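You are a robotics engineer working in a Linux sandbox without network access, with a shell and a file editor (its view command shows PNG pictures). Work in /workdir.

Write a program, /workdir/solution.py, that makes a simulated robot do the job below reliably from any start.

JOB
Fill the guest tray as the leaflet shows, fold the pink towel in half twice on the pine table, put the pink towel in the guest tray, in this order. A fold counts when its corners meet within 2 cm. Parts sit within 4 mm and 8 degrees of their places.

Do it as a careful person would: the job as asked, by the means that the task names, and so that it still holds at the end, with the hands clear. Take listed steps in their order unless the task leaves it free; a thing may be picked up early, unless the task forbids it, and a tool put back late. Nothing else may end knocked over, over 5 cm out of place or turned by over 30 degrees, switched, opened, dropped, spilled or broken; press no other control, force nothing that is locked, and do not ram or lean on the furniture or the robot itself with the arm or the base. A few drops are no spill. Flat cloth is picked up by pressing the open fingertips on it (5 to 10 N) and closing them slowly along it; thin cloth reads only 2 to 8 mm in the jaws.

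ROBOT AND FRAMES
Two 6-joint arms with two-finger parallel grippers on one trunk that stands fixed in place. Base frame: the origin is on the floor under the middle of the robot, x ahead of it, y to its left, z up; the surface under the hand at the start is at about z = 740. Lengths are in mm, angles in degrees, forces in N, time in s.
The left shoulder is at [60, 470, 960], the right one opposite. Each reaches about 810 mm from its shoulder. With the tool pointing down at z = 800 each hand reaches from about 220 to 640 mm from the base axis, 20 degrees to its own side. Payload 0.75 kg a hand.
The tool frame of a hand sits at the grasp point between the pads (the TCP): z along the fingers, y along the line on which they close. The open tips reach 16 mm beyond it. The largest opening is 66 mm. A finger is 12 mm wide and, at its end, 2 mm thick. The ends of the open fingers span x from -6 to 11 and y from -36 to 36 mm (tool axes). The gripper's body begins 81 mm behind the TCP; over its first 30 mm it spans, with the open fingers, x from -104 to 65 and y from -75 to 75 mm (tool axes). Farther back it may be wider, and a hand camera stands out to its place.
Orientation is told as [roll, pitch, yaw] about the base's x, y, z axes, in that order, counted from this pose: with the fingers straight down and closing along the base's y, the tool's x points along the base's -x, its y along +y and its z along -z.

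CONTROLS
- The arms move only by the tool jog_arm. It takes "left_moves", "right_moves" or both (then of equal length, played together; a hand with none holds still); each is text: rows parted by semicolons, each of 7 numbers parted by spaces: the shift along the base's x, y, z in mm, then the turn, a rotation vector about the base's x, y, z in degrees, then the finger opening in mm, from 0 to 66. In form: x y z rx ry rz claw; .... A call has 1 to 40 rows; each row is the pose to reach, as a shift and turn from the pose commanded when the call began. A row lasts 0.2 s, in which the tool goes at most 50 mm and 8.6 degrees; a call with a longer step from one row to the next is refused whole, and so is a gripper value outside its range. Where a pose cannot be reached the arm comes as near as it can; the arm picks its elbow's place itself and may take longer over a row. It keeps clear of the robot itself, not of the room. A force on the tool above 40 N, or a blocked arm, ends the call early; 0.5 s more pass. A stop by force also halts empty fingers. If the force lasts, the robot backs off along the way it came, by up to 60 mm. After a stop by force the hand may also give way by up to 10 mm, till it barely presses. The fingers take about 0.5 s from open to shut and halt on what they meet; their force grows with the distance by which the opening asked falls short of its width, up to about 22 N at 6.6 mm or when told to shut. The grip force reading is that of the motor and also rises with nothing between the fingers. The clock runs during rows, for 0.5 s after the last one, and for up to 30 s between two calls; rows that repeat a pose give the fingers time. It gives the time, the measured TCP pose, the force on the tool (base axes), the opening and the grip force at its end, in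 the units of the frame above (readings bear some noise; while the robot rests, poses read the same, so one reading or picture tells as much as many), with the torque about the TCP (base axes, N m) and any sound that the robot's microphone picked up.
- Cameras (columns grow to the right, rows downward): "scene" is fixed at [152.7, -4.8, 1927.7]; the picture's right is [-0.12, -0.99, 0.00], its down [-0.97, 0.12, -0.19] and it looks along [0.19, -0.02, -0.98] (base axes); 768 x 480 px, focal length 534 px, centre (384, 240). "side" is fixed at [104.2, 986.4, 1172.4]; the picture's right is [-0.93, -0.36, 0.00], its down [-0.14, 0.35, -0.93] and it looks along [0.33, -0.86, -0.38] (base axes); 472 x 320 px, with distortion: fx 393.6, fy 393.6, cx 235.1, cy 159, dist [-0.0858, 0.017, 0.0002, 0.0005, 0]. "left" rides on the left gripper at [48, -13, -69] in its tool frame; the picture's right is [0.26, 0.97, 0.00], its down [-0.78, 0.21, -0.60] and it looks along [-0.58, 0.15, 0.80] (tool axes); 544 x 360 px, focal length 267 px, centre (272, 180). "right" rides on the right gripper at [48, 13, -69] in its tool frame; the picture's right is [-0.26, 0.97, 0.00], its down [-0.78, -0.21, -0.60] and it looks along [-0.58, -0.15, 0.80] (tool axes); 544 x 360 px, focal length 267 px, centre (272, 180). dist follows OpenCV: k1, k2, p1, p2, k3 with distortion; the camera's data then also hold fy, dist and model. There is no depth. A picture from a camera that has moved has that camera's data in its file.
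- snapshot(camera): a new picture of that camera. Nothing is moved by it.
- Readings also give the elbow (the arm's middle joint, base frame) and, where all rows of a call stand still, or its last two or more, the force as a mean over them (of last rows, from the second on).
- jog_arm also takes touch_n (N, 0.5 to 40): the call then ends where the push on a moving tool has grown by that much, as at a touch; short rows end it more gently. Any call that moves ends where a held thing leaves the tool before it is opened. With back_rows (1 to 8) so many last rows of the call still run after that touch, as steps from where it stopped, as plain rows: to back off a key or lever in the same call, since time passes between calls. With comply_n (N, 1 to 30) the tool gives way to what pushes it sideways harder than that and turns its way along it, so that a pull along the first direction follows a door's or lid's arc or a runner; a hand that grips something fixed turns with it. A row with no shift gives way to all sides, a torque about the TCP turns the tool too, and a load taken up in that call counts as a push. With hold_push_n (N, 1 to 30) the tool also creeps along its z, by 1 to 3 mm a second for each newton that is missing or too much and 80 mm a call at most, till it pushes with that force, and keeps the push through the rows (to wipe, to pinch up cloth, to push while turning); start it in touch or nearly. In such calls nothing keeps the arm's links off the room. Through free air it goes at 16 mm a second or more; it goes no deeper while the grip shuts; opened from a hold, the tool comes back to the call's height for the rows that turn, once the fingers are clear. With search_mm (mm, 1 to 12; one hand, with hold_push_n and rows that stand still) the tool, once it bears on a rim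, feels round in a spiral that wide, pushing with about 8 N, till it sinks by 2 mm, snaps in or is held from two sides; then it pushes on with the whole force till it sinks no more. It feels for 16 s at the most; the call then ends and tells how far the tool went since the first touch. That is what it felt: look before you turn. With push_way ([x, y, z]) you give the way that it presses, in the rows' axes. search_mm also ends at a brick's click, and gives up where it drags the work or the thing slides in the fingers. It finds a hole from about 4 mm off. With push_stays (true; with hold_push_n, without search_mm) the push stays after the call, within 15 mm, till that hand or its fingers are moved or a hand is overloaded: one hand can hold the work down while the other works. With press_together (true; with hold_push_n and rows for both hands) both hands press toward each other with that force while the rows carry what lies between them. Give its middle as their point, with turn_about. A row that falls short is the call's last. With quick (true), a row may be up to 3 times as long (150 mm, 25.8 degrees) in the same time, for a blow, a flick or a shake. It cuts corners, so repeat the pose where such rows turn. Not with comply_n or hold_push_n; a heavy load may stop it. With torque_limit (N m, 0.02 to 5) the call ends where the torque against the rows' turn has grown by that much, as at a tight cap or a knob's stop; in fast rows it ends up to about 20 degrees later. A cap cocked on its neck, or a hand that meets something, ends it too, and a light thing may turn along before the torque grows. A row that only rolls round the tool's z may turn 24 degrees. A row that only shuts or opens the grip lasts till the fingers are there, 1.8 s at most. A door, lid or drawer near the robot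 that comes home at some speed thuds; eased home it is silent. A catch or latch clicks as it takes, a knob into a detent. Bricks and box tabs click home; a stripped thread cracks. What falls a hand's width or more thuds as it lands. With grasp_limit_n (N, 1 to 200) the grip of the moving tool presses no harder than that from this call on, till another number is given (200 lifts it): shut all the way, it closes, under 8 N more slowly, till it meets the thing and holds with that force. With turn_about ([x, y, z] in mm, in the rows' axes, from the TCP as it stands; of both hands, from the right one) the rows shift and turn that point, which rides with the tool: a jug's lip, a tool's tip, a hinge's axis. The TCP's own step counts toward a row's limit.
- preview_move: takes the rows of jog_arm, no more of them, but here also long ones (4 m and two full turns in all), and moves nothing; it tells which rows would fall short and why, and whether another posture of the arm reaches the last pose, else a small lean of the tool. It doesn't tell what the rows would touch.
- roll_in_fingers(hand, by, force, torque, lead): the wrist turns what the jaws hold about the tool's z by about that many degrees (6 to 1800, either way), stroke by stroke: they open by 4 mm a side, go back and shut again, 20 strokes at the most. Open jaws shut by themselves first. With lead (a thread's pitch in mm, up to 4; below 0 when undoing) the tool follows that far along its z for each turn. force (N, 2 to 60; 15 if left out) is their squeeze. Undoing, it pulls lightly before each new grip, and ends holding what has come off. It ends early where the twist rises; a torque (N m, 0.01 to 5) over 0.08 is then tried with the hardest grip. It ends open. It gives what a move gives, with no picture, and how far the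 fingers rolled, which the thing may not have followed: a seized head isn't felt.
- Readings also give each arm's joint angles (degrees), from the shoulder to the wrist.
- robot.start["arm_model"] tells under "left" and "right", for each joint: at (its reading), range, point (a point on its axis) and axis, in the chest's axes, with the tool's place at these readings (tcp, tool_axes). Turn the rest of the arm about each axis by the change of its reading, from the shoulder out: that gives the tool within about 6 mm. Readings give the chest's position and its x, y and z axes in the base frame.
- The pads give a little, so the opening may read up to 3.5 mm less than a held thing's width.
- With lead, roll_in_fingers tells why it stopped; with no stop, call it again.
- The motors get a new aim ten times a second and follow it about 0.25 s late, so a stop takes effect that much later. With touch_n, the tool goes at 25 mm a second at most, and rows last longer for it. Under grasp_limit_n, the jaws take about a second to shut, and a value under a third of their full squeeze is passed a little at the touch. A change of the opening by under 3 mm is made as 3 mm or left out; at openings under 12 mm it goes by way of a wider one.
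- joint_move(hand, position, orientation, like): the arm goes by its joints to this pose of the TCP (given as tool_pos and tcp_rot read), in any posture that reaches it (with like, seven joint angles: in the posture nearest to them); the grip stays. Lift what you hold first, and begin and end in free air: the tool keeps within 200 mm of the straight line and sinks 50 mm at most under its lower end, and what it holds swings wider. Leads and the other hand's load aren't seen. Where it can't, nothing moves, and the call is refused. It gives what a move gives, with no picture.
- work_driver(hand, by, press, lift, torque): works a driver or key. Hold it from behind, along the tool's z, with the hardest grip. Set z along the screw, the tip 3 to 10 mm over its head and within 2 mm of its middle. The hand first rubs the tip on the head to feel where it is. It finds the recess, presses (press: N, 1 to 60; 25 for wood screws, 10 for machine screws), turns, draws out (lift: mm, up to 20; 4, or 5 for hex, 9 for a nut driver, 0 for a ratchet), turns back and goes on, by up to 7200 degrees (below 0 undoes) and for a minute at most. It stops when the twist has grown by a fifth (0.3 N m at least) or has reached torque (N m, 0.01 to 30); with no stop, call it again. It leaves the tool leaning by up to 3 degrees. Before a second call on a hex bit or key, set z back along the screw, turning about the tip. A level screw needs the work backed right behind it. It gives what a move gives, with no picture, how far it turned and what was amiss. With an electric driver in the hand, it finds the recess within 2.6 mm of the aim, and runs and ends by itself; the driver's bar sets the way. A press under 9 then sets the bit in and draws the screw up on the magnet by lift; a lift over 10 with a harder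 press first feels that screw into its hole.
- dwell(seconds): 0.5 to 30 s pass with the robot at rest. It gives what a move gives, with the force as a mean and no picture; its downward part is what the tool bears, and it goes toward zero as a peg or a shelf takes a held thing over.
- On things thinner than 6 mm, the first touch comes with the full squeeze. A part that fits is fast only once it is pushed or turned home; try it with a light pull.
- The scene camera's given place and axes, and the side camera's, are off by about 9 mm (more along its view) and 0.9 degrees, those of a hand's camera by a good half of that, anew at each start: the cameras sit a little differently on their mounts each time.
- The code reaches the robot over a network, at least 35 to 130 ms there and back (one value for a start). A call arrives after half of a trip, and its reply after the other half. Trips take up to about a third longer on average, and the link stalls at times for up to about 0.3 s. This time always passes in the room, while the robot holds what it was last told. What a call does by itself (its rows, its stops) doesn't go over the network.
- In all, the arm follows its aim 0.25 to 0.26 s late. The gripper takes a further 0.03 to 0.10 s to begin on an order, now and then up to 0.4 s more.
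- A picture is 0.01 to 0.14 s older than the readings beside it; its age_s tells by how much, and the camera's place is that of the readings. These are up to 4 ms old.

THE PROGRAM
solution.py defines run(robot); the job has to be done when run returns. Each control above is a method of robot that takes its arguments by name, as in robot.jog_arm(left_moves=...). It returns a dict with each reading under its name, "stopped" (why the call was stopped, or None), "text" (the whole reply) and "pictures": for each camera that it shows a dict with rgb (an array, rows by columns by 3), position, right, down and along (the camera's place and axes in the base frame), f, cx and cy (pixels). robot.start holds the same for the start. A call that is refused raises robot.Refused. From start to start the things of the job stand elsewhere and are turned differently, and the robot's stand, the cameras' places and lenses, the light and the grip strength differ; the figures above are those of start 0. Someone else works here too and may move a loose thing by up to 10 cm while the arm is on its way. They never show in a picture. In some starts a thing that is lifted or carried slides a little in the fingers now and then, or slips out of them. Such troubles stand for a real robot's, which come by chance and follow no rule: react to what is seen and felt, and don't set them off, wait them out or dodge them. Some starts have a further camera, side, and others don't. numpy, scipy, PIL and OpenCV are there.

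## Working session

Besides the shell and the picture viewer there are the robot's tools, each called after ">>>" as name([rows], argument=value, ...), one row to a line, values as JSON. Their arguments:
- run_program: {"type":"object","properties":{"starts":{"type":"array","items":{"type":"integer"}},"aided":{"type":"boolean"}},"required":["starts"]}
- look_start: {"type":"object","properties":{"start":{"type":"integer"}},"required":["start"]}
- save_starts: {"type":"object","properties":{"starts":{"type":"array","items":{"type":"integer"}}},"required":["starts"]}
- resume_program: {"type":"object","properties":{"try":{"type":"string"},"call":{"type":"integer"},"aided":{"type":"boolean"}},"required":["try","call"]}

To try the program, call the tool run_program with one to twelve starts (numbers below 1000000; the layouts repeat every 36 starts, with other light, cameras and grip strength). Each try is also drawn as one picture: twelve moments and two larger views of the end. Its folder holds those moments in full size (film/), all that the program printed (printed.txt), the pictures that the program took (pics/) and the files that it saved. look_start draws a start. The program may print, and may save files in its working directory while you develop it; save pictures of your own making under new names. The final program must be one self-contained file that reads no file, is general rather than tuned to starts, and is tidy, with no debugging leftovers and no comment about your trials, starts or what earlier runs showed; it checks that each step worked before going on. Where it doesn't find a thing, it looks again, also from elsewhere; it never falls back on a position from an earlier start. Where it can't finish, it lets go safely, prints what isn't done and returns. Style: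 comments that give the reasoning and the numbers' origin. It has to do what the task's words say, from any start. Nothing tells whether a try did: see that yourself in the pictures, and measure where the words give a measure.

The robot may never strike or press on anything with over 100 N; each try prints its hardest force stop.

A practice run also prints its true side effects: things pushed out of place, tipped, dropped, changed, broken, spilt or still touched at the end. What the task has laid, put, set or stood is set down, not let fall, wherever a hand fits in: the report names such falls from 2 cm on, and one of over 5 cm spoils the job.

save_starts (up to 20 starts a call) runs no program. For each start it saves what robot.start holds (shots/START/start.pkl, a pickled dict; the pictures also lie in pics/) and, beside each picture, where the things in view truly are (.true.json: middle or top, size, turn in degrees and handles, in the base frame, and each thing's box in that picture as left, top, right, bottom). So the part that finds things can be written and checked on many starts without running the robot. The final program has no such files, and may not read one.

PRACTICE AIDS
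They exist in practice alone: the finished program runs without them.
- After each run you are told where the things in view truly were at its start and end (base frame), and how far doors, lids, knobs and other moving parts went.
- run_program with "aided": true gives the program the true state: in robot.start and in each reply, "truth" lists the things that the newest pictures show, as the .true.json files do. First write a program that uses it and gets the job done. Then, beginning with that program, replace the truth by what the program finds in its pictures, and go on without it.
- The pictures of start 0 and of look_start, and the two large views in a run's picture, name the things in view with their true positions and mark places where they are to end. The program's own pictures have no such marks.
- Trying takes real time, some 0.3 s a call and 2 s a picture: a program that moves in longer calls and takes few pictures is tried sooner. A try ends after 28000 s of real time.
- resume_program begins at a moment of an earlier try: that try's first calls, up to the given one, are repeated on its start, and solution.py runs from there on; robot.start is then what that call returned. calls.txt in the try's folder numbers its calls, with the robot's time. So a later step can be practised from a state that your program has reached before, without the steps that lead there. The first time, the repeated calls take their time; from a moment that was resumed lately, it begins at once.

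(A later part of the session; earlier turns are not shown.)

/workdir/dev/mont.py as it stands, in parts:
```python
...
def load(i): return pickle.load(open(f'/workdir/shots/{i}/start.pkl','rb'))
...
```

```bash
cd /workdir; cat src/50_parts.py; cat dev/exp6.py
```

```text
# --------------------------------------------------------------------------
# Filling the tray
# --------------------------------------------------------------------------

# The leaflet's order. For each part: its width in the jaws, and the height at
# which the pads take it, so that the tips stay over the rim of its seat.
PARTS = {"soap dish": (56, 17.5), "guest soap": (40, 20), "tumbler": (56, 62),
         "guest shampoo": (30, 48), "guest lotion": (30, 48)}
OBLONG = ("soap dish", "guest soap")
PAD = np.array([2.5, 0.0, 10.0])         # the middle of the pads' ends, in tool axes
DISH_FLOOR, DISH_WALL = 4.0, 3.2
# Spreads, in tool axes, of a thing just gripped and of one that may have slid or swung.
GRIPPED, SLID = (1, 0.7, 0.7, 0.7, 1, 1.5), (6, 1, 8, 2, 12, 3)
NUDGED = (1.5, 1.5, 0, 0, 0, 0.5)        # in base axes, of a thing that may have been touched


class Grasp:
    """A way to take a thing: the tool's pose in the thing's frame."""

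    def __init__(self, cost, point, axes, width, opening):
        self.cost, self.point, self.width, self.opening = cost, np.array(point, float), width, opening
        self.local = (self.point - axes @ PAD, axes)

    def tool(self, pose):
        return compose(pose, self.local)


class Filler:
    """Brings the parts to their seats. Only the right hand reaches the tray,
    so the left one sets a part down between the arms for it."""

    def __init__(self, table):
        self.table, self.rig, self.world = table, table.rig, table.world
        self.gripped = 0.0                   # the opening at which the last thing was taken
        self.done = set()                    # the parts that have been seen in their seats

    def seat(self, thing):
        """The thing that this one sits in, its pose there, and the seat's depth."""
        if thing.name == "guest soap":
            dish = self.table.things["soap dish"]
            return dish, compose(dish.pose(), (DISH_FLOOR * UP, np.eye(3))), 20 - DISH_FLOOR
        tray = self.table.tray
        return tray, compose(tray.pose(), (np.array([*POCKETS[thing.name][0], POCKET_Z]), np.eye(3))), BOARD_Z - POCKET_Z

    def is_seated(self, thing):
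        """Judged at its top, which is what the pictures show and which tells a lean too."""
        if thing.name == "guest soap" and self.table.things["soap dish"].local is None:
            return False
        p, axes = relative(self.seat(thing)[1], thing.pose())
        off = p + thing.solid[:, 2].max() * (axes[:, 2] - UP)
        askew = abs(wrap(heading(axes[:, 0]), 180)) if thing.name in OBLONG else 0
        lean = np.degrees(np.arccos(min(1, axes[2, 2])))
        # A round thing has 1.5 mm of play in its pocket; on the rim, its top would be 8 mm off or more.
        # Once a part has passed, only a gross change counts, as the scene camera errs by 3 mm.
        slack = 2 if thing in self.done else 1
        return max(norm(off[:2]), abs(off[2])) < slack * (3.2 if thing.name in OBLONG else 5) and max(askew, lean) < slack * 6

    def grasps(self, thing, final):
        """The ways to take a thing. For the seat they must be neat; for a
        handover an oblong thing may be taken askew, and the dish by a wall."""
        width, height = PARTS[thing.name]
        turns, tilts = range(0, 360, 180 if thing.name in OBLONG else 15), range(-16, 25 if final else 49, 8)
        if thing.name == "guest soap" and norm(thing.place - self.seat(thing)[1][0]) < 15:
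            height, tilts = 24.5, (0,)       # in the dish, only its top can be had
        if not thing.upright:
            # The jaws close level across it, and the tool leans one way to take it and the other way to stand it up.
            up = heading(thing.pose()[1][2])
            for side, tilt, along, out, opening in itertools.product((-1, 1), range(10, 81, 10), (0, 15), (0, 4), (OPEN, width + 12)):
                axes = tool_axes(up + 90 + 90 * side, side * tilt)
                point = (height - along) * UP + out * thing.pose()[1][2]
                if not final:
                    yield Grasp(0.3 * abs(tilt - 45) + along + 3 * out + 0.3 * (OPEN - opening), point, axes, width, min(opening, OPEN))
            return
        ways = [(0, turn, [0, 0, height], width, min(OPEN, width + 26)) for turn in turns]
        if not final and thing.name == "guest soap" and len(tilts) > 1:
            ways = [(abs(askew), turn + askew, [0, 0, 14], width, OPEN) for turn in turns for askew in range(-30, 31, 10)]
        if not final and thing.name == "soap dish":
            for turn, askew, side in itertools.product(range(0, 360, 90), range(-30, 31, 15), (-1, 1)):
                wall = toward(turn + 90) * side * (np.array([42.5, 28, 0]) - DISH_WALL / 2)
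                ways.append((40 + abs(askew), turn + askew, wall + 16 * UP, DISH_WALL, 28))
        for (cost, turn, point, width, opening), tilt in itertools.product(ways, tilts):
            yield Grasp(cost + 0.5 * abs(tilt - 3), point, tool_axes(turn, tilt), width, opening)

    def strain(self, hand, pose, opening, heights):
        """The cost of a tool pose: a twisted wrist, a stretched arm and things
        close by all count. It is infinite where the pose cannot be had."""
        if not (hand.can_reach(*pose) and hand.can_reach(*raised(pose, 50))):
            return np.inf
        q, points = hand.joints(*pose), gripper_points(hand, opening)
        blocked = [self.table.clearance(points, pose, level) < 3 for level in heights]
        if blocked[0]:
            return np.inf
        return 0.08 * abs(q[5]) + 0.1 * abs(q[3]) + 1.5 * max(0, 55 - q[2]) + 15 * sum(blocked)

    def surroundings(self, thing, seated):
        """Height maps with wider and wider margins. At its seat the fingers
        go in beside the walls, for which the heights in PARTS allow."""
        without = [thing, self.table.tray, self.seat(thing)[0]] if seated else [thing]
        return [self.table.heights(without, margin) for margin in (4, 8, 16, 28)]

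    def turns(self, thing, pose):
        """The poses that are as good as this one."""
        return [(pose[0], pose[1] @ rot_z(turn)) for turn in range(0, 360, 180 if thing.name in OBLONG else 15)]

    def transfer(self, hand, thing, start, here, targets, there, final):
        """The cheapest way for a hand to take a thing from the pose `start`
        to one of the (cost, pose) targets: its cost, the grasp and the target."""
        best, onward = (np.inf, None, None), {}
        costs = [(grasp.cost + self.strain(hand, grasp.tool(start), grasp.opening, here), grasp)
                 for grasp in self.grasps(thing, final)]
        for cost, grasp in sorted(costs, key=lambda pair: pair[0]):
            if cost + min([np.inf] + [more for more, _ in targets]) >= best[0]:
                break
            # How a round thing is put down depends on the tool's lean alone.
            key = grasp if thing.name in OBLONG else round(grasp.local[1][2, 0], 2)
            if key not in onward:
                onward[key] = min(((more + self.strain(hand, grasp.tool(pose), grasp.width + 10, there), pose)
                                   for more, target in targets for pose in self.turns(thing, target)), key=lambda pair: pair[0])
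            if cost + onward[key][0] < best[0]:
                best = (cost + onward[key][0], grasp, onward[key][1])
        return best

    def plan(self, thing):
        """The next move for this thing: the hand, what it takes, its grasp, and
        where it sets that down, which is None for the seat."""
        left, right = self.rig.hands
        seat = self.seat(thing)[1]
        at_seat, around = self.surroundings(thing, True), self.surroundings(thing, False)
        here = at_seat if norm(thing.place - seat[0]) < 15 and thing.upright else around
        cost, grasp, _ = self.transfer(right, thing, thing.pose(), here, [(0, seat)], at_seat, True)
        if cost < 90:
            return right, thing, grasp, None
        plans = [(cost, right, grasp, None)]
        spots = [(place, rot_z(right.bearing(place) + turn)) for place in self.free_spots(thing, (left, right), 45)
                 for turn in ((-40, 0, 40) if thing.name in OBLONG else (0,))]
        spots = [(self.transfer(right, thing, spot, around, [(20, seat)], at_seat, True)[0], spot) for spot in spots]
        plans += [(cost, hand, grasp, spot) for hand in (left, right)
                  for cost, grasp, spot in [self.transfer(hand, thing, thing.pose(), here, spots, around, False)]]
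        cost, hand, grasp, spot = min(plans, key=lambda plan: plan[0])
        if cost < np.inf:
            return hand, thing, grasp, spot
        # Another part is in the way: the nearest one is moved to where there is room.
        loose = [other for other in map(self.table.things.get, PARTS)
                 if other is not thing and other.local is not None and not self.is_seated(other)]
        for other in sorted(loose, key=lambda other: norm(other.place - thing.place)):
            around = self.surroundings(other, False)
            for hand in (left, right):
                spots = [(0, (place, rot_z(other.yaw))) for place in self.free_spots(other, (hand,), 110, 0.1)]
                cost, grasp, spot = self.transfer(hand, other, other.pose(), around, spots, around, False)
                if cost < np.inf and norm(other.place - thing.place) < 220:
                    return hand, other, grasp, spot
        raise Failed("no way was found to take it to the tray")

    def free_spots(self, thing, hands, wanted, nearby=0.0):
        """Some places on the bare table that these hands reach, if possible with
        so much room. `nearby` is the cost of each millimetre from the thing."""
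        table = self.table
        room = CELL * ndimage.distance_transform_edt(table.top & (table.heights([thing], 0) == TABLE_Z))
        room -= np.linalg.norm(thing.solid[:, :2], axis=1).max()
        cost = np.where(room < 8, np.inf, 2 * np.maximum(wanted - room, 0))
        cost += nearby * np.linalg.norm(GROUND - thing.place, axis=-1)
        for hand in hands:
            # The upright tool reaches 570 mm, a leaning one 690.
            away = np.linalg.norm(GROUND[..., :2] - hand.shoulder[:2], axis=-1)
            cost += np.where((away > 690) | (away < 260), np.inf, np.maximum(away - 530, 0))
        spots = []
        while len(spots) < 5 and cost.min() < np.inf:
            spots.append(GROUND[np.unravel_index(cost.argmin(), cost.shape)])
            cost[np.linalg.norm(GROUND - spots[-1], axis=-1) < 40] = np.inf
        return spots

    def glance(self, hand, thing=None):
        """Look with this hand and fit all that stands about, but for `thing`."""
        view = self.world.look(hand.name)
        fitted = [other for other in self.table.things.values()
                  if other is not thing and other.local is not None and not other.holder
                  and self.world.fit(view, other, least=0.12 if other is self.table.tray else 0.35)]
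        return view, fitted

    def pick(self, hand, thing, grasp):
        """Close in on the thing, looking twice on the way, and lift it."""
        rig, world = self.rig, self.world
        planned = thing.pose()
        pose = grasp.tool(planned)
        over = thing.corners()[:, 2].max() - (pose[0] + pose[1] @ PAD)[2] + 16
        self.table.travel({hand: (pose[0] + (over + 10) * UP - 45 * pose[1][:, 2], pose[1], grasp.opening)})
        for height in (over, 0):
            view, _ = self.glance(hand, thing)
            if not self.table.follow(view, thing, thing.place):
                raise Failed("the %s is not where it was" % thing.name)
            if norm(thing.place - planned[0]) > 25 or thing.pose()[1][:, 2] @ planned[1][:, 2] < 0.9:
                raise Failed("the %s has been moved" % thing.name)
            if self.is_seated(thing):
                self.done.add(thing)
                raise Failed("the %s looks seated from close by, but not from afar" % thing.name)
            pose = grasp.tool(thing.pose())
            if height == 0:
                rig.settle(hand, raised(pose, over), max(1.5, (grasp.opening - grasp.width) / 5))
            rig.move({hand: [raised(pose, height)]}, 18)
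        rig.settle(hand, pose, 1.5, 2)
        rig.expect({hand: pose})
        # Gently up to the thing, then with the full force.
        rig.play({hand: [(*hand.pose(), opening) for opening in (*np.linspace(hand.opening, grasp.width - 2, 4)[1:], 0)]}, False)
        thing.handled = True
        if not max(1.5, grasp.width - 4.5) < hand.width < 1.3 * grasp.width + 3:
            world.loosen([thing], NUDGED)
            raise Failed("the fingers missed the %s" % thing.name)
        # The jaws have centred it between them and, unless they stay wide, squared it to them.
        p, axes = relative(hand.pose(), thing.pose())
        taken = p + axes @ grasp.point
        if thing.name in OBLONG and hand.width < grasp.width + 1.5:
            axes = rot_vec(wrap(heading(axes.T @ [0, 1, 0]), 90) * axes[:, 2]) @ axes
        thing.local, thing.holder = (taken * [1, 0, 1] - axes @ grasp.point, axes), hand
        world.doubt(thing, GRIPPED)
        self.gripped = hand.width
        rig.move({hand: [raised(hand.pose(), 15 if thing.upright else 40)]}, 8)
        self.check_hold(world.look(hand.name), thing)

    def check_hold(self, view, thing):
        """Make sure that the thing is still held, and fit it; a slide is allowed
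        for only if it does not fit as it was."""
        hand, world = thing.holder, self.world
        if self.rig.stopped or hand.width < max(1.5, self.gripped - 6):
            raise Failed("the %s has slipped" % thing.name)
        first, cov = thing.local, world.cov.copy()
        for spread in (None, SLID):
            if spread:
                world.doubt(thing, spread)
            if world.fit(view, thing, 0.7):
                log('   hold',hand.width,relative(first,thing.local)[0],turn_between(first[1],thing.local[1]))
                return
        # Reflections can spoil part of the outline, and a wall grip hides most of it.
        world.cov = cov
        world.fit(view, thing, 0.4)
        log('   hold unseen',hand.width)

    def carrying(self, thing, target):
        """The tool pose that brings the held thing to the target pose."""
        return compose(target, inverse(thing.local))

    def carry(self, hand, thing, goal):
        """Travel with a load in stages of 45 mm, feeling the grip after each: a
        bottle that has slid down to its cap would drag the tray along."""
        last = hand.pose()
        for corner in self.table.route(hand, goal, 13, self.table.heights(margin=16)) + [goal]:
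            stages = rows_needed(last, corner, 45, 40)
            for k in range(1, stages + 1):
                if norm(corner[0] - last[0]) + norm(turn_between(last[1], corner[1])) > 2:
                    self.rig.move({hand: [blend(last, corner, k / stages)]}, 24)
                if self.rig.stopped or hand.width < max(1.5, self.gripped - 6):
                    raise Failed("the %s has slipped" % thing.name)
            last = corner
        self.rig.expect({hand: goal})

    def let_go(self, hand, thing, opening, fall=0.0):
        """Open where the thing stands, rise clear of it, and see it stand."""
        thing.local, thing.holder, held = (thing.place - fall * UP, rot_z(thing.yaw)), None, hand.width
        for _ in range(4):
            self.rig.grip({hand: min(OPEN, held + opening)}, relax=not fall)
            if hand.width > held + 2.5:
                break
            # The tips have wedged in the seat and would lift it: try 3 mm higher.
            self.rig.grip({hand: 0})
            self.rig.move({hand: [raised(hand.pose(), 3)]})
        rise = thing.corners()[:, 2].max() - hand.place[2] + TIP
        self.rig.move({hand: [raised(hand.pose(), max(rise, 0) + 25)]}, 12)
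        z, spread = self.world.footing(thing.place)
        if z == TABLE_Z:
            thing.local = (at_height(thing.place, z), thing.local[1])
        self.world.doubt(thing, np.minimum(spread, (4, 4, 2, 2, 2, 4)))
        self.table.follow(self.glance(hand, thing)[0], thing, thing.place)

    def set_down(self, hand, thing, spot):
        self.carry(hand, thing, raised(self.carrying(thing, spot), 15))
        self.check_hold(self.glance(hand)[0], thing)
        self.rig.move({hand: [raised(self.carrying(thing, spot), height) for height in (6, -3)]}, 6, free=False)
        self.let_go(hand, thing, 24)

    def insert(self, hand, thing):
        """Steer the thing over its seat by the hand's camera, which shows both, and lower it in."""
        rig, world, tray = self.rig, self.world, self.table.tray
        _, seat, depth = self.seat(thing)
        heights = self.surroundings(thing, True)
        turn = np.argmin([self.strain(hand, self.carrying(thing, pose), hand.width + 10, heights) for pose in self.turns(thing, seat)])
        inside = [tray] + [other for other in map(self.table.things.get, PARTS) if other.local is not None and self.is_seated(other)]

        def over(height, aside=0):
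            p, axes = self.turns(thing, self.seat(thing)[1])[turn]
            return self.carrying(thing, (p + aside + height * UP, axes))

        def look():
            view, fitted = self.glance(hand)
            self.check_hold(view, thing)
            return fitted

        self.carry(hand, thing, over(max(depth + 14, 32)))
        if not set(inside) & set(look()):
            view = world.look("scene")
            if not any(world.fit(view, other) for other in inside):
                raise Failed("the tray is not where it was")
        for aside in [np.zeros(3)] * 3 + [1.6 * toward(angle) for angle in (180, 0, 60, 240, 120, 300)]:
            if not hand.can_reach(*over(0)) and norm(turn_between(over(0)[1], hand.axes)) > 4:
                break    # it has swung in the jaws
            rig.approach(hand, over(depth + 3, aside))
            look()
            if rig.settle(hand, over(depth + 3, aside), 0.9) > 1.6:
                continue
            log('   above',relative(self.seat(thing)[1],thing.pose())[0])
            # Fingers that open below the seat's rim wedge in it, so the thing may have to fall a few millimetres.
            tips = -(thing.local[1].T @ (thing.local[0] - TIP * UP))[2]
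            fall = max(0.0, depth + (5.5 if thing.name == "guest soap" else 2) - tips)
            # A first short way in tells whether it stands on the rim, before much force builds up.
            height = hand.place[2]
            rig.move({hand: [over(depth - 4, aside)]}, 2.5, free=False)
            log('   first',height-hand.place[2])
            if height - hand.place[2] > 4.2:
                rig.move({hand: [over(fall if fall > 2 else fall - 2.5, aside)]}, 3, free=fall > 2)
            world.loosen(inside, NUDGED)
            for other in inside[1:]:
                world.loosen([other], 0.2 * np.array(NUDGED))
            look()
            log('   down',relative(self.seat(thing)[1],thing.pose())[0],fall)
            off = thing.place - self.seat(thing)[1][0]
            if norm(off[:2]) < 3 and off[2] < fall + (2.3 if thing.name == "soap dish" else 3.3):
                self.let_go(hand, thing, 5 if thing.name == "guest soap" else 7, fall)
                log('   released',relative(self.seat(thing)[1],thing.pose())[0])
                return
        raise Failed("the %s does not go into its seat" % thing.name)

    def put_aside(self, hand, thing):
        """Stand a held thing on the bare table, right below it if there is room."""
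        if hand.width < self.gripped - 6:
            # Only a bottle's cap is that much narrower; its middle is 72 mm up.
            p, axes = thing.local
            thing.local = (p + axes[:, 2] * (axes[:, 2] @ (PAD - p) - 72), axes)
            self.gripped = hand.width
        heights = self.surroundings(thing, False)
        places = [at_height(thing.place, TABLE_Z)] + self.free_spots(thing, (hand,), 30, 0.5)
        spots = [(self.strain(hand, self.carrying(thing, pose), hand.width + 24, heights) + 0.5 * norm(place - thing.place), pose)
                 for place in places for pose in self.turns(thing, (place, rot_z(thing.yaw)))
                 if self.table.clearance(thing.solid, raised(pose, 1), heights[1]) > 0 and self.table.top[cells(place)]]
        self.set_down(hand, thing, min(spots, key=lambda spot: spot[0])[1])

    def recover(self):
        """After a mishap: put down what is still held, and open."""
        for thing in self.table.things.values():
            hand = thing.holder
            if hand and hand.width > 1.5 and not self.rig.stopped:
                try:
                    self.put_aside(hand, thing)
                except (Failed, ValueError) as failure:
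                    log('FAILED aside',failure)
            if thing.holder:
                z, spread = self.world.footing(thing.place)
                if hand.width > 1.5 and thing.upright and not self.rig.stopped:
                    self.rig.move({hand: [raised(hand.pose(), z - thing.place[2])]}, 6, free=False)
                thing.local, thing.holder = (at_height(thing.place, z), rot_z(thing.yaw)), None
                self.world.doubt(thing, spread)
        for hand in self.rig.hands:
            if hand.opening == 0:
                self.rig.grip({hand: min(OPEN, hand.width + 12)})

    def bring(self, thing):
        """Move a thing one step nearer to its seat."""
        if thing.local is None:
            raise Failed("it is not to be seen")
        hand, taken, grasp, spot = self.plan(thing)
        log('PLAN',taken.name,hand.name,'tilt %.0f'%np.degrees(np.arccos(-grasp.local[1][2,2])),'w',grasp.width,'spot',spot and spot[0],'' if taken.upright else 'LYING')
        self.pick(hand, taken, grasp)
        if spot:
            self.set_down(hand, taken, spot)
        else:
            self.insert(hand, thing)

    def fill(self):
        """Work on the first part that is not in its seat, until all are."""
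        parts, trouble, tries = list(map(self.table.things.get, PARTS)), "it keeps being moved", []
        while True:
            view = self.table.overview()
            seen = [thing for thing in self.table.things.values() if self.table.follow(view, thing)]
            loose = [thing for thing in parts if thing.local is None or not self.is_seated(thing)
                     or thing not in seen and thing not in self.done]
            self.done = set(parts) - set(loose)
            if not loose:
                return
            tries.append(loose[0])
            if tries.count(loose[0]) > 12:
                raise Failed("the %s is not in its place: %s" % (loose[0].name, trouble))
            try:
                self.bring(loose[0])
            except Failed as failure:
                trouble = str(failure)
                log('FAILED',trouble)
                self.recover()
def tip_height(axes, opening):
    pts=np.vstack([finger_section(s,opening,0) for s in (-1,1)])
    return TABLE_Z-(pts@axes[2]).min()
def pinch_pose(T,hand,corner,inward,s=25,opening=44):
    best=(np.inf,None); H=T.heights(margin=8); H=np.where(T.towel&(H<=TABLE_Z+HEAP_HEIGHT),TABLE_Z,H)
    for yaw in range(0,360,10):
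        skew=abs(wrap(yaw+90-heading(inward),180))
        for tilt in range(0,41,4):
            a=tool_axes(yaw,tilt); c=a[:,1]*np.sign(a[:,1]@inward+1e-6)
            mid=at_height(corner+s*inward-c*opening/2*np.cos(np.radians(skew)),0)
            p=at_height(mid-a@[2.5,0,TIP],tip_height(a,opening))
            if hand.can_reach(p,a) and hand.can_reach(p+40*UP,a):
                q=hand.joints(p,a); cost=skew+tilt+.1*abs(q[5])
                if cost<best[0]: best=(cost,(p,a),c*np.cos(np.radians(skew)),tilt,skew)
    return best
def pinch(T,goals,s=25,opening=44):
    rig=T.rig; P={h:pinch_pose(T,h,*g,s,opening) for h,g in goals.items()}
    for h,b in P.items():
        if b[1] is None: raise Failed('no reach')
        log('pinch',h.name,b[1][0],'tilt',b[3],'skew %.0f'%b[4])
    T.travel({h:(*raised(b[1],40),opening) for h,b in P.items()},20)
    for h,b in P.items(): rig.approach(h,raised(b[1],14))
    rig.move({h:[raised(b[1],-4)] for h,b in P.items()},6,free=False)
    log(' down',[h.place-b[1][0] for h,b in P.items()])
    rig.play({h:[(b[1][0]-4*UP+b[2]*(opening-w)/2*.9,b[1][1],w) for w in np.linspace(opening,0,9)[1:]]+[(b[1][0]-4*UP+b[2]*opening/2*.9,b[1][1],0)] for h,b in P.items()},False)
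    w=[h.width for h in P]
    rig.move({h:[raised(h.pose(),40)] for h in P},10); log(' widths',w,[h.width for h in P])
def release(T,*hands):
    T.rig.grip({h:40 for h in hands},2); T.rig.move({h:[raised(h.pose(),70)] for h in hands},20)
def edge(T): return GROUND[T.top][:,0].min(), T.tray.place[1]+TRAY_HALF[1]
def hang_lay(T,h):
    rig=T.rig; near,tray=edge(T); x=near+140; left=h.side>0
    top=np.array([x,max(-40,tray+90) if left else 70,TABLE_Z+545]); a=tool_axes(h.bearing(top),20)
    rig.move({h:[raised(h.pose(),150),(top,a)]}); T.rig.robot.dwell(seconds=1); film(T,'side','scene')
    end=np.array([x,top[1]+470 if left else max(tray-30,-330),TABLE_Z+(25 if left else 55)]); ae=tool_axes(h.bearing(end),0)
    mid=at_height(top+np.clip(end-top,-330,330),TABLE_Z+510-min(330,abs(end[1]-top[1]))*1.1)
    rig.move({h:[(top-25*UP,a),(mid,ae),(end,ae)]},30)
    return film(T,'side','scene')
def towel(T,variant):
    rig=T.rig; L,R=rig.hands; near,tray=edge(T); log('near',near,'tray',tray,'variant',variant)
    pts=GROUND[T.towel]; mid=pts.mean(0); p=pts[np.argmax(pts@toward(125))]; T.towel=T.towel&False
    pinch(T,{L:(p,unit(mid-p))},35,56); c=hang_lay(T,L); release(T,L); T.park(L)
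    c=film(T,'scene'); i=np.argmin(c[:,1]); mid=np.array(TRUTH['pink towel']['centre'])
    pinch(T,{R:(c[i],unit((mid-c[i])*[1,1,0]))}); c=hang_lay(T,R)
    j=(i+2)%4; mid=np.array(TRUTH['pink towel']['centre'])
    pinch(T,{L:(c[j],unit((mid-c[j])*[1,1,0]))}); checkpoint('diag',T)
    yr=max(tray+70,-150); span=(470,430,390,470)[variant%4]; x=near+300
    def both(x,z,span,y=yr+235): return {L:(np.array([x,y+span/2,TABLE_Z+z]),tool_axes(-40,10)),R:(np.array([x,y-span/2,TABLE_Z+z]),tool_axes(50,20))}
    def go(*legs,**k): rig.move({h:[leg[h] for leg in legs] for h in (L,R)},**k)
    go(both(near+150,250,330),both(near+180,400,span)); film(T,'side','scene')
    if variant%4==3 or variant>=4:
        rig.play({h:[both(near+180+dx,400+dz,span-40)[h] for dx,dz in [(0,0)]+[(60,-40),(60,-40),(-50,30),(-50,30)]*2+[(0,0)]] for h in (L,R)},quick=True); film(T,'side','scene')
    go(both(x,330,470),both(x,260,470),both(near+110,70,470),both(near+40,25,470),step=25); c=film(T,'side','scene')
    checkpoint('tri',T)
    d=unit((c[j]-c[i])*[1,1,0]); off=[abs(np.cross(d,c[k]-c[i])[2]) if k not in (i,j) else -1 for k in range(4)]; k=int(np.argmax(off)); log('apex',k,off)
    h=R if (c[k]-c[i])@d<(c[j]-c[i])@d/2 else L; o=L if h is R else R
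    release(T,h); c=film(T,'scene'); inward=unit((unit(c[i]-c[k])+unit(c[j]-c[k]))*[1,1,0])
    pinch(T,{h:(c[k],inward)}); span=400
    go(both(near+150,200,330),both(near+180,340,span)); film(T,'side','scene')
    go(both(x+30,330,span),both(x+30,290,span),both(near+110,70,span),both(near+40,20,span),step=25); film(T,'side','scene')
    release(T,L,R); T.park(); c=film(T,'scene'); log('sides',[round(norm(c[k]-c[k-1])) for k in range(4)]); checkpoint('flat',T)
@guarded
def run(robot):
    T=Table(robot); T.side='side' in robot.start['pictures']
    T.survey(); Filler(T).fill(); v=T.overview()
    for t in T.things.values(): T.follow(v,t); log('END',t.name,err(t))
    checkpoint('filled',T); print('filled',T.rig.time)
    towel(T,VARIANTS[int(os.getcwd().split('start')[-1])])
VARIANTS={7:0,0:1,3:2,23:3,5:4,21:5,2:6,17:7}
```

```bash
cd /workdir; cat runs/026_start3/log.txt | cut -c1-220; python3 dev/pics.py 026 3 11 12 13 14 15 16 17 18 19; cat dev/pics.py
```

```text
FILM 0 t512 ([[318, -119, 743], [594, -100, 743], [541, 335, 743], [272, 293, 750]], 0.98) L [ 230.  629. 1019.] 40.4 R [ 231. -630. 1021.] 40.0
 closed 2.9s [(2.8, array([6.1, 2.1, 5.3]), array([9.2, 3.9, 4.3])), (2.6, array([8.3, 1.3, 1.2]), array([5.2, 0.2, 9.6]))]
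pinched [[322, -122, 743], [577, -81, 758], [526, 314, 768], [285, 305, 750]] sides [429, 259, 398, 242] 0.98 2.6 2.8
FILM 2 t533 ([[273, -41, 743], [536, -16, 745], [534, 363, 762], [288, 395, 749]], 0.98) L [538. 365. 761.] 2.6 R [534. -21. 764.] 2.8
laid [[273, -41, 743], [536, -16, 745], [534, 363, 762], [288, 395, 749]] sides [436, 264, 379, 248] 0.98 2.6 2.8
released [[283, -44, 743], [559, -35, 743], [560, 384, 748], [286, 392, 749]] sides [436, 276, 419, 274] 0.99 25.6 26.2
FILM 3 t540 ([[283, -44, 743], [559, -35, 743], [560, 384, 748], [286, 392, 749]], 0.99) L [ 230.  630. 1019.] 25.6 R [ 229. -632. 1019.] 26.2
 closed 3.0s [(4.1, array([ 3.6, -1. ,  6.3]), array([10.2,  7.5,  0.3])), (2.6, array([8.4, 1.3, 0.9]), array([6.2, 1.2, 9.3]))]
pinched [[291, -42, 743], [534, -24, 749], [545, 363, 774], [302, 391, 749]] sides [433, 244, 388, 246] 0.96 2.6 4.1
 end [(3.8, array([ 9.7, -0. , 19.5])), (2.5, array([14.1,  0. , 27.9]))]
over [[291, -42, 743], [317, -23, 771], [326, 370, 803], [301, 391, 749]] sides [433, 43, 394, 63] 0.52 2.5 3.8
released [[291, -42, 743], [297, -37, 757], [299, 390, 749], [300, 391, 743]] sides [433, 16, 427, 6] 0.52 25.9 26.3
fold1 [[6, 5, 14], [-1, -1, 6]]
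FILM 4 t568 ([[291, -42, 743], [297, -37, 757], [299, 390, 749], [300, 391, 743]], 0.52) L [ 229.  630. 1020.] 25.9 R [ 240. -632. 1038.] 26.3
CHECKPOINT fold1 call 407 t 568.0
 closed 3.5s [(7.0, array([6.6, 2. , 5.7]), array([-0.5,  4.7, 13.5]))]
FILM 5 t576 ([[291, -42, 743], [297, -37, 757], [311, 384, 749], [311, 383, 743]], 0.51) L [367. 370. 762.] 7.0 R [ 241. -633. 1039.] 26.3
FILM 7 t579 ([[291, -42, 743], [297, -37, 757], [291, 321, 855], [292, 322, 848]], 0.45) L [356. 322. 865.] 4.6 R [ 241. -633. 1039.] 26.3
lifted (26, 44, 14, 1, 5, 0) [[291, -42, 743], [297, -37, 757], [291, 321, 855], [292, 322, 848]] sides [379, 16, 371, 7] 0.45 4.6 26.3
back [[291, -42, 743], [297, -37, 757], [295, 388, 749], [295, 390, 743]] sides [432, 16, 425, 6] 0.52 25.6 26.3
[0, -2, 6]
 closed 3.5s [(4.7, array([3.4, 0.6, 2.9]), array([-2. ,  4.6, 14.2]))]
FILM 8 t592 ([[291, -42, 743], [297, -37, 757], [301, 384, 761], [298, 387, 754]], 0.51) L [359. 377. 758.] 4.7 R [ 241. -633. 1039.] 26.3
FILM 10 t594 ([[291, -42, 743], [297, -37, 757], [294, 332, 862], [291, 336, 857]], 0.46) L [353. 329. 864.] 4.6 R [ 241. -633. 1039.] 26.3
lifted (28, 34, 25, 0.7, 4, 12) [[291, -42, 743], [297, -37, 757], [294, 332, 862], [291, 336, 857]] sides [395, 16, 384, 7] 0.46 4.6 26.3
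back [[291, -42, 743], [297, -37, 757], [291, 387, 749], [288, 390, 743]] sides [432, 16, 424, 7] 0.52 26.4 26.3
[3, -3, 6]
 closed 2.9s [(6.8, array([5.8, 1.2, 3.7]), array([-0.9,  4.7, 12.3]))]
FILM 11 t606 ([[291, -41, 743], [298, -37, 757], [304, 379, 755], [301, 381, 750]], 0.5) L [354. 366. 760.] 6.8 R [ 241. -633. 1039.] 26.3
FILM 13 t609 ([[291, -41, 743], [298, -37, 757], [283, 315, 861], [300, 342, 838]], 0.44) L [344. 318. 865.] 6.1 R [ 241. -633. 1039.] 26.3
lifted (28, 44, 14, 1, 8, 0) [[291, -41, 743], [298, -37, 757], [283, 315, 861], [300, 342, 838]] sides [395, 16, 367, 39] 0.44 6.1 26.3
FILM 15 t619 ([[291, -42, 743], [299, -37, 759], [406, -27, 776], [364, 0, 750]], 0.24) L [349. -22. 775.] 6.0 R [ 241. -633. 1039.] 26.3
over [[291, -42, 743], [299, -37, 759], [406, -27, 776], [364, 0, 750]] sides [85, 19, 109, 56] 0.24 6.0 26.3
released [[293, -59, 743], [298, -56, 755], [396, -57, 790], [366, -15, 752]] sides [86, 13, 104, 64] 0.24 26.2 26.3
FILM 17 t622 ([[293, -59, 743], [298, -56, 755], [396, -57, 790], [366, -15, 752]], 0.24) L [349. -55. 836.] 26.2 R [ 241. -633. 1039.] 26.3
fold2 [[5, 3, 12], [103, 2, 47], [73, 44, 9]]
FILM 18 t630 ([[293, -59, 743], [298, -56, 755], [396, -57, 790], [366, -15, 752]], 0.24) L [ 229.  630. 1019.] 26.2 R [ 241. -633. 1039.] 26.3
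CHECKPOINT fold2 call 447 t 629.6
 closed 3.5s [(6.8, array([ 5.3,  2.2, 12. ]), array([-5.4, -6.7, 10.7]))]
FILM 20 t640 ([[304, -57, 743], [308, -53, 754], [397, -39, 785], [367, -8, 750]], 0.23) L [ 230.  631. 1020.] 26.2 R [359. -39. 766.] 6.8
pinched [[297, -61, 743], [300, -56, 755], [392, -42, 787], [362, -12, 750]] sides [82, 13, 98, 56] 0.23 26.2 6.8
4 [[3, 5, 12], [95, 19, 44], [65, 49, 7]]
FILM 22 t644 ([[245, -46, 851], [329, -15, 996], [396, 13, 1032], [362, 29, 977]], 0.11) L [ 230.  631. 1021.] 26.2 R [ 354.   15. 1021.] 6.8
hang [[245, -46, 851], [329, -15, 996], [396, 13, 1032], [362, 29, 977]] sides [188, 170, 81, 67] 0.11 26.2 6.8
4 [[84, 31, 145], [151, 59, 181], [117, 75, 126]]
FILM 24 t649 ([[532, -281, 851], [521, -381, 993], [553, -446, 1028], [567, -413, 974]], 0.1) L [ 230.  631. 1021.] 26.2 R [ 555. -397. 1018.] 6.7
FILM 26 t652 ([[535, -318, 748], [393, -371, 798], [412, -444, 828], [445, -414, 794]], 0.21) L [ 230.  631. 1021.] 26.2 R [ 422. -394.  830.] 6.7
laid [[535, -318, 748], [393, -371, 798], [412, -444, 828], [445, -414, 794]] sides [139, 160, 81, 56] 0.21 26.2 6.7
[ 449.2 -387.3  744.8] 4 [[-142, -53, 50], [-123, -126, 80], [-90, -96, 46]]
FILM 28 t656 ([[534, -317, 748], [382, -354, 752], [394, -436, 785], [437, -417, 762]], 0.23) L [ 230.  631. 1021.] 26.2 R [ 399. -393.  906.] 20.8
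released [[534, -317, 748], [382, -354, 752], [394, -436, 785], [437, -417, 762]] sides [140, 156, 89, 52] 0.23 26.2 20.8
4 [[-152, -37, 4], [-140, -119, 37], [-97, -100, 14]]
FILM 29 t661 ([[534, -317, 748], [382, -354, 752], [394, -436, 785], [437, -417, 762]], 0.23) L [ 230.  631. 1021.] 26.2 R [ 230. -630. 1018.] 20.8
# pics.py run start i j k... -> view/a.png (LOOK indices)
import os; os.system("rm -f /workdir/view/a.png")
import sys,pickle,cv2,numpy as np,glob
run,s=sys.argv[1:3]; D=pickle.load(open(f'/workdir/runs/{run}_start{s}/log.pkl','rb'))
idx=[k for a in sys.argv[3:] for k in (range(int(a.split('-')[0]),int(a.split('-')[1])+1) if '-' in a else [int(a)])]
ims=[]
for k in idx:
    im=D[k]['pic']['rgb'][...,::-1].copy()
    if im.shape[1]!=544: im=cv2.resize(im,(544,340),interpolation=cv2.INTER_AREA)
    cv2.putText(im,'%d %s w%.1f'%(k,D[k]['cam'],D[k]['width'] or 0),(3,14),0,.5,(0,255,0)); ims.append(im)
cols=3 if len(ims)>4 else 2
M=np.zeros(((len(ims)+cols-1)//cols*360,min(cols,len(ims))*544,3),np.uint8)
for k,i in enumerate(ims): M[k//cols*360:k//cols*360+i.shape[0],k%cols*544:k%cols*544+544]=i
cv2.imwrite('/workdir/view/a.png',M)
```

View /workdir/view/a.png

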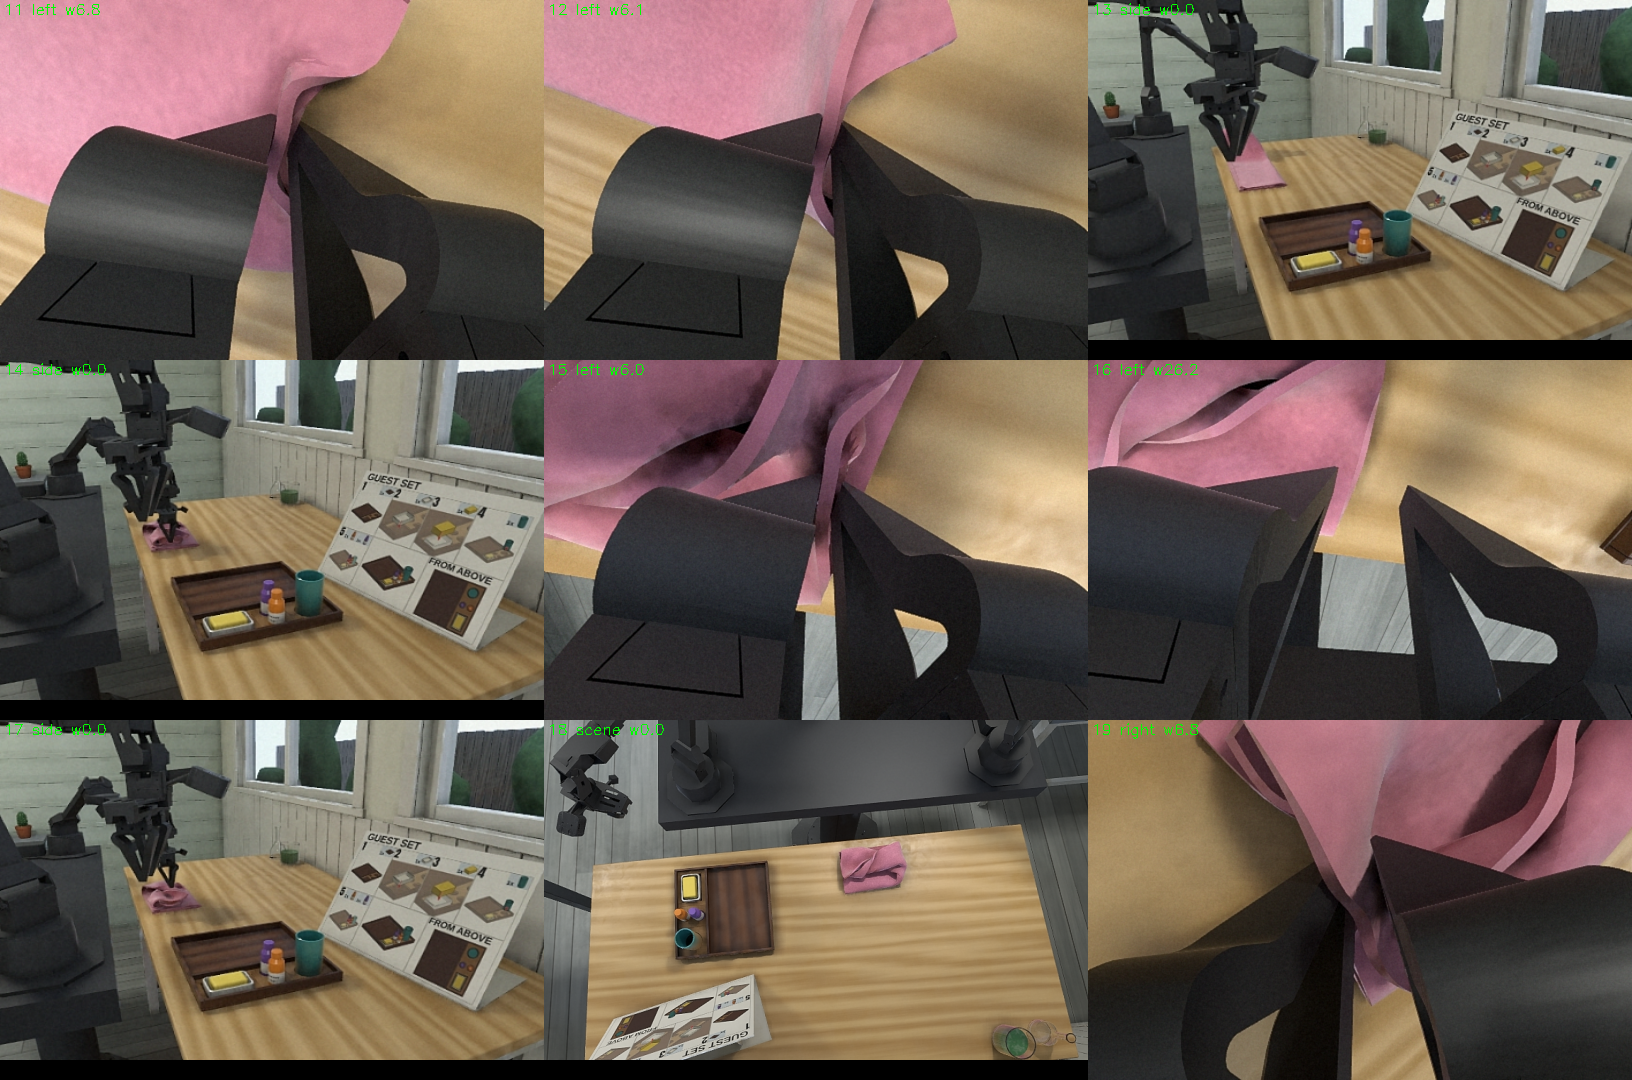

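```bash
cd /workdir; cat dev/tr.py; python3 - <<'E'
import pickle,numpy as np
np.set_printoptions(linewidth=200,suppress=True,precision=1)
C=pickle.load(open('runs/026_start3/calls.pkl','rb'))
for i,(n,k,r) in enumerate(C[:30]):
    if n=='snapshot' or n=='start': continue
    last={h:k[h+'_moves'].split(';')[-1] for h in ('left','right') if h+'_moves' in k}
    print(i,n,{a:b for a,b in k.items() if 'moves' not in a and a!='like'},last,'L',r['left_tool_pos'],'R',r['right_tool_pos'])
    if 17<=i<=22: print('    ',r['text'][:300].replace('\n',' | '))
E
```

```text
# tr.py run start hand a b : per-call trace w/ force
import sys,pickle,numpy as np
run,s,h=sys.argv[1:4]; C=pickle.load(open(f'/workdir/runs/{run}_start{s}/calls.pkl','rb'))
for i in range(int(sys.argv[4]),min(len(C),int(sys.argv[5])+1)):
    n,k,r=C[i]
    if n=='snapshot' or (n=='jog_arm' and h+'_moves' not in k): continue
    m=k.get(h+'_moves','').split(';')
    print(i,n[:3],r.get('time'),r[h+'_tool_pos'],'w',r[h+'_width'],'F',r[h+'_contact_force'],len(m),[round(float(x)) for x in m[-1].split()[:3]],[l[:150] for l in r['text'].split('\n')[1:] if not l.startswith(('left_','right_','chest')) and 'joints allow' not in l and n!='start'])
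2 jog_arm {} {'left': ' 310.287 -303.091 -212.862 -6.008 -0.006 -57.039 50.000', 'right': ' 351.689 527.935 -212.228 11.386 -19.176 67.974 50.000'} L [537.2, 323.8, 799.5] R [578.3, -102.1, 793.9]
3 jog_arm {} {'right': ' 10.799 -0.263 -25.293 0.921 -1.378 -0.679 50.000'} L [537.5, 323.6, 799.6] R [588.6, -100.2, 770.4]
4 jog_arm {} {'left': ' -3.361 0.662 -39.091 0.383 0.466 0.151 50.000'} L [535.6, 323.5, 764.1] R [588.9, -100.2, 770.3]
5 jog_arm {'hold_push_n': 6, 'push_way': [0, 0, -1]} {'left': ' -0.347 -14.061 15.947 -0.677 -2.303 0.580 0.000', 'right': ' -14.144 15.628 16.588 0.701 -0.739 -0.158 0.000'} L [536.1, 313.0, 759.3] R [578.6, -89.1, 763.2]
6 joint_move {'hand': 'right', 'position': [578.1288738857105, -88.7864530126075, 788.2769926498336], 'orientation': [8.838818794256516, -20.253277644473357, 47.187451123394005]} {} L [536.0, 312.9, 759.3] R [574.1, -90.5, 777.2]
7 joint_move {'hand': 'left', 'position': [535.8351727345403, 312.7129171464374, 784.2933980141378], 'orientation': [-6.9152087696892535, -0.43445564754244126, -36.66478372757197]} {} L [528.4, 313.0, 768.9] R [574.1, -90.5, 777.2]
8 jog_arm {} {'left': ' 7.255 49.343 -16.082 4.553 -5.389 -7.705 0.000', 'right': ' -41.843 66.517 -18.701 -3.780 -4.688 -5.834 0.000'} L [535.6, 361.5, 762.9] R [530.9, -25.0, 762.8]
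11 jog_arm {} {'left': ' 7.158 10.794 0.448 0.174 0.460 0.164 26.000', 'right': ' 9.241 -9.993 1.723 0.041 -0.024 0.098 26.000'} L [545.2, 371.5, 762.5] R [540.7, -32.4, 762.2]
12 jog_arm {} {'left': ' 19.813 15.788 81.464 -0.264 -2.240 -0.120 26.000', 'right': ' 18.908 -10.923 93.431 2.116 -2.387 0.490 26.000'} L [561.1, 388.5, 822.6] R [556.1, -48.3, 821.7]
13 jog_arm {} {'left': ' -339.761 236.302 177.870 -1.590 1.187 64.415 26.000', 'right': ' -332.209 -586.454 154.536 -5.351 23.847 -63.364 26.000'} L [230.3, 623.8, 1018.6] R [230.2, -627.5, 1014.7]
15 jog_arm {} {'left': ' 328.325 -254.439 -221.017 -5.945 2.113 -66.045 50.000', 'right': ' 319.402 597.768 -209.991 11.084 -21.568 63.241 50.000'} L [553.9, 372.5, 800.1] R [547.7, -36.3, 797.9]
16 jog_arm {} {'right': ' 3.053 -1.118 -33.927 0.410 0.308 -0.735 50.000'} L [554.2, 372.4, 800.2] R [549.4, -34.6, 765.5]
17 jog_arm {} {'left': ' -2.720 0.903 -40.043 0.149 0.391 -0.069 50.000'} L [554.7, 372.9, 763.8] R [549.8, -34.5, 765.5]
     time: 548.9 | left_tool_pos: [554.7, 372.9, 763.8] | left_tcp_rot: [-6.7, -0.6, -45.9] | left_contact_force: [1.8, 0.1, 2.1] | left_ft_torque: [0.04, 0.15, -0.02] | left_width: 49.6 | left_finger_force: 0.1 | left_joint angles: [8.8, 47.3, 0.0, 74.3, 6.4, 62.1, -40.3] | left_elbow: [317.9, 430.0, 1120.0] | right_tool
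18 jog_arm {'hold_push_n': 6, 'push_way': [0, 0, -1]} {'left': ' -2.786 -11.866 16.585 -0.485 -2.332 0.928 0.000', 'right': ' -9.854 13.614 19.275 0.692 -1.579 0.201 0.000'} L [552.5, 363.8, 759.0] R [541.7, -26.8, 763.5]
     time: 551.9 | left_tool_pos: [552.5, 363.8, 759.0] | left_tcp_rot: [-5.6, -2.3, -44.9] | left_contact_force: [6.2, 1.2, 9.3] | left_ft_torque: [0.13, 0.24, -0.04] | left_width: 2.6 | left_finger_force: 33.0 | left_joint angles: [9.9, 46.4, 0.0, 77.2, 6.9, 57.9, -38.9] | left_elbow: [314.0, 426.0, 1124.1] | right_tool
19 joint_move {'hand': 'right', 'position': [541.3371422357447, -26.591554806342955, 788.5904393553956], 'orientation': [8.900971083584459, -21.664449962437306, 42.242228952758076]} {} L [552.6, 363.2, 759.2] R [534.3, -30.1, 763.7]
     time: 552.8 | left_tool_pos: [552.6, 363.2, 759.2] | left_tcp_rot: [-5.6, -2.5, -44.9] | left_contact_force: [5.6, 1.1, 9.5] | left_ft_torque: [0.07, 0.24, -0.03] | left_width: 2.6 | left_finger_force: 32.7 | left_joint angles: [9.9, 46.3, 0.0, 77.3, 7.1, 57.8, -39.1] | left_elbow: [314.0, 426.0, 1124.1] | right_tool
20 joint_move {'hand': 'left', 'position': [552.45637563154, 363.00275397662364, 784.1901670249075], 'orientation': [-6.795546888309851, -0.6593845264301992, -45.51203208228489]} {} L [545.1, 362.7, 769.9] R [533.9, -29.8, 766.4]
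     time: 553.6 | left_tool_pos: [545.1, 362.7, 769.9] | left_tcp_rot: [-7.8, 0.7, -45.4] | left_contact_force: [-6.0, -0.1, 0.0] | left_ft_torque: [-0.04, -0.12, 0.09] | left_width: 2.6 | left_finger_force: 33.0 | left_joint angles: [10.1, 46.3, 0.0, 75.1, 6.6, 63.9, -38.5] | left_elbow: [313.9, 425.0, 1124.1] | right_t
21 jog_arm {} {'left': ' -238.022 10.121 -14.857 -4.836 -34.196 -90.441 0.000', 'right': ' -237.381 -2.467 -20.860 -22.752 -29.913 84.035 0.000'} L [329.4, 370.0, 798.6] R [313.9, -29.5, 786.3]
     time: 558.0 | left_tool_pos: [329.4, 370.0, 798.6] | left_tcp_rot: [21.2, -6.8, -134.2] | left_contact_force: [1.2, -0.5, 3.6] | left_ft_torque: [-0.1, 0.15, -0.04] | left_width: 2.5 | left_finger_force: 33.4 | left_joint angles: [8.3, 7.4, 0.0, 145.3, 53.7, 22.0, -174.1] | left_elbow: [157.2, 456.2, 1249.9] | left h
22 jog_arm {} {'left': ' -6.467 8.196 11.195 -0.386 -1.056 -0.458 26.000', 'right': ' 3.414 -3.533 44.313 3.963 1.012 -3.439 26.000'} L [320.2, 378.5, 802.4] R [314.4, -38.9, 808.8]
     time: 559.1 | left_tool_pos: [320.2, 378.5, 802.4] | left_tcp_rot: [21.3, -6.5, -134.4] | left_contact_force: [3.6, -1.2, -3.3] | left_ft_torque: [0.09, -0.12, 0.05] | left_width: 25.9 | left_finger_force: 0.1 | left_joint angles: [6.5, 5.2, 0.0, 147.4, 53.1, 22.5, -175.5] | left_elbow: [146.0, 460.1, 1252.9] | right
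23 jog_arm {} {'left': ' -10.269 14.571 61.245 -0.024 -0.759 0.105 26.000', 'right': ' -6.615 -13.873 80.769 2.391 1.920 -2.496 26.000'} L [306.2, 394.1, 860.9] R [307.2, -52.8, 885.9]
24 jog_arm {} {'left': ' -82.103 232.007 153.987 -11.984 30.416 150.722 26.000', 'right': ' -68.140 -582.938 126.137 10.695 30.612 -144.711 26.000'} L [229.0, 624.2, 1019.3] R [240.9, -627.4, 1034.0]
25 joint_move {'hand': 'left', 'position': [230.21238862319802, 623.9921828513874, 1019.3787384138873], 'orientation': [-1.0397803918813557, -0.4896593235247579, 19.977348896922287]} {} L [229.5, 624.0, 1019.4] R [240.9, -627.6, 1034.1]
27 jog_arm {} {'left': ' 135.499 -239.892 -214.565 -13.511 -2.937 -20.778 44.000'} L [360.5, 384.9, 802.4] R [241.3, -628.0, 1034.6]
28 jog_arm {} {'left': ' -0.596 0.785 -36.101 0.199 0.164 0.046 44.000'} L [359.6, 386.1, 766.6] R [241.4, -628.1, 1034.8]
29 jog_arm {'hold_push_n': 5, 'push_way': [0, 0, -1]} {'left': ' -0.567 -21.841 -8.276 0.047 -0.059 0.593 0.000'} L [365.5, 366.7, 762.9] R [241.5, -628.3, 1035.0]
```

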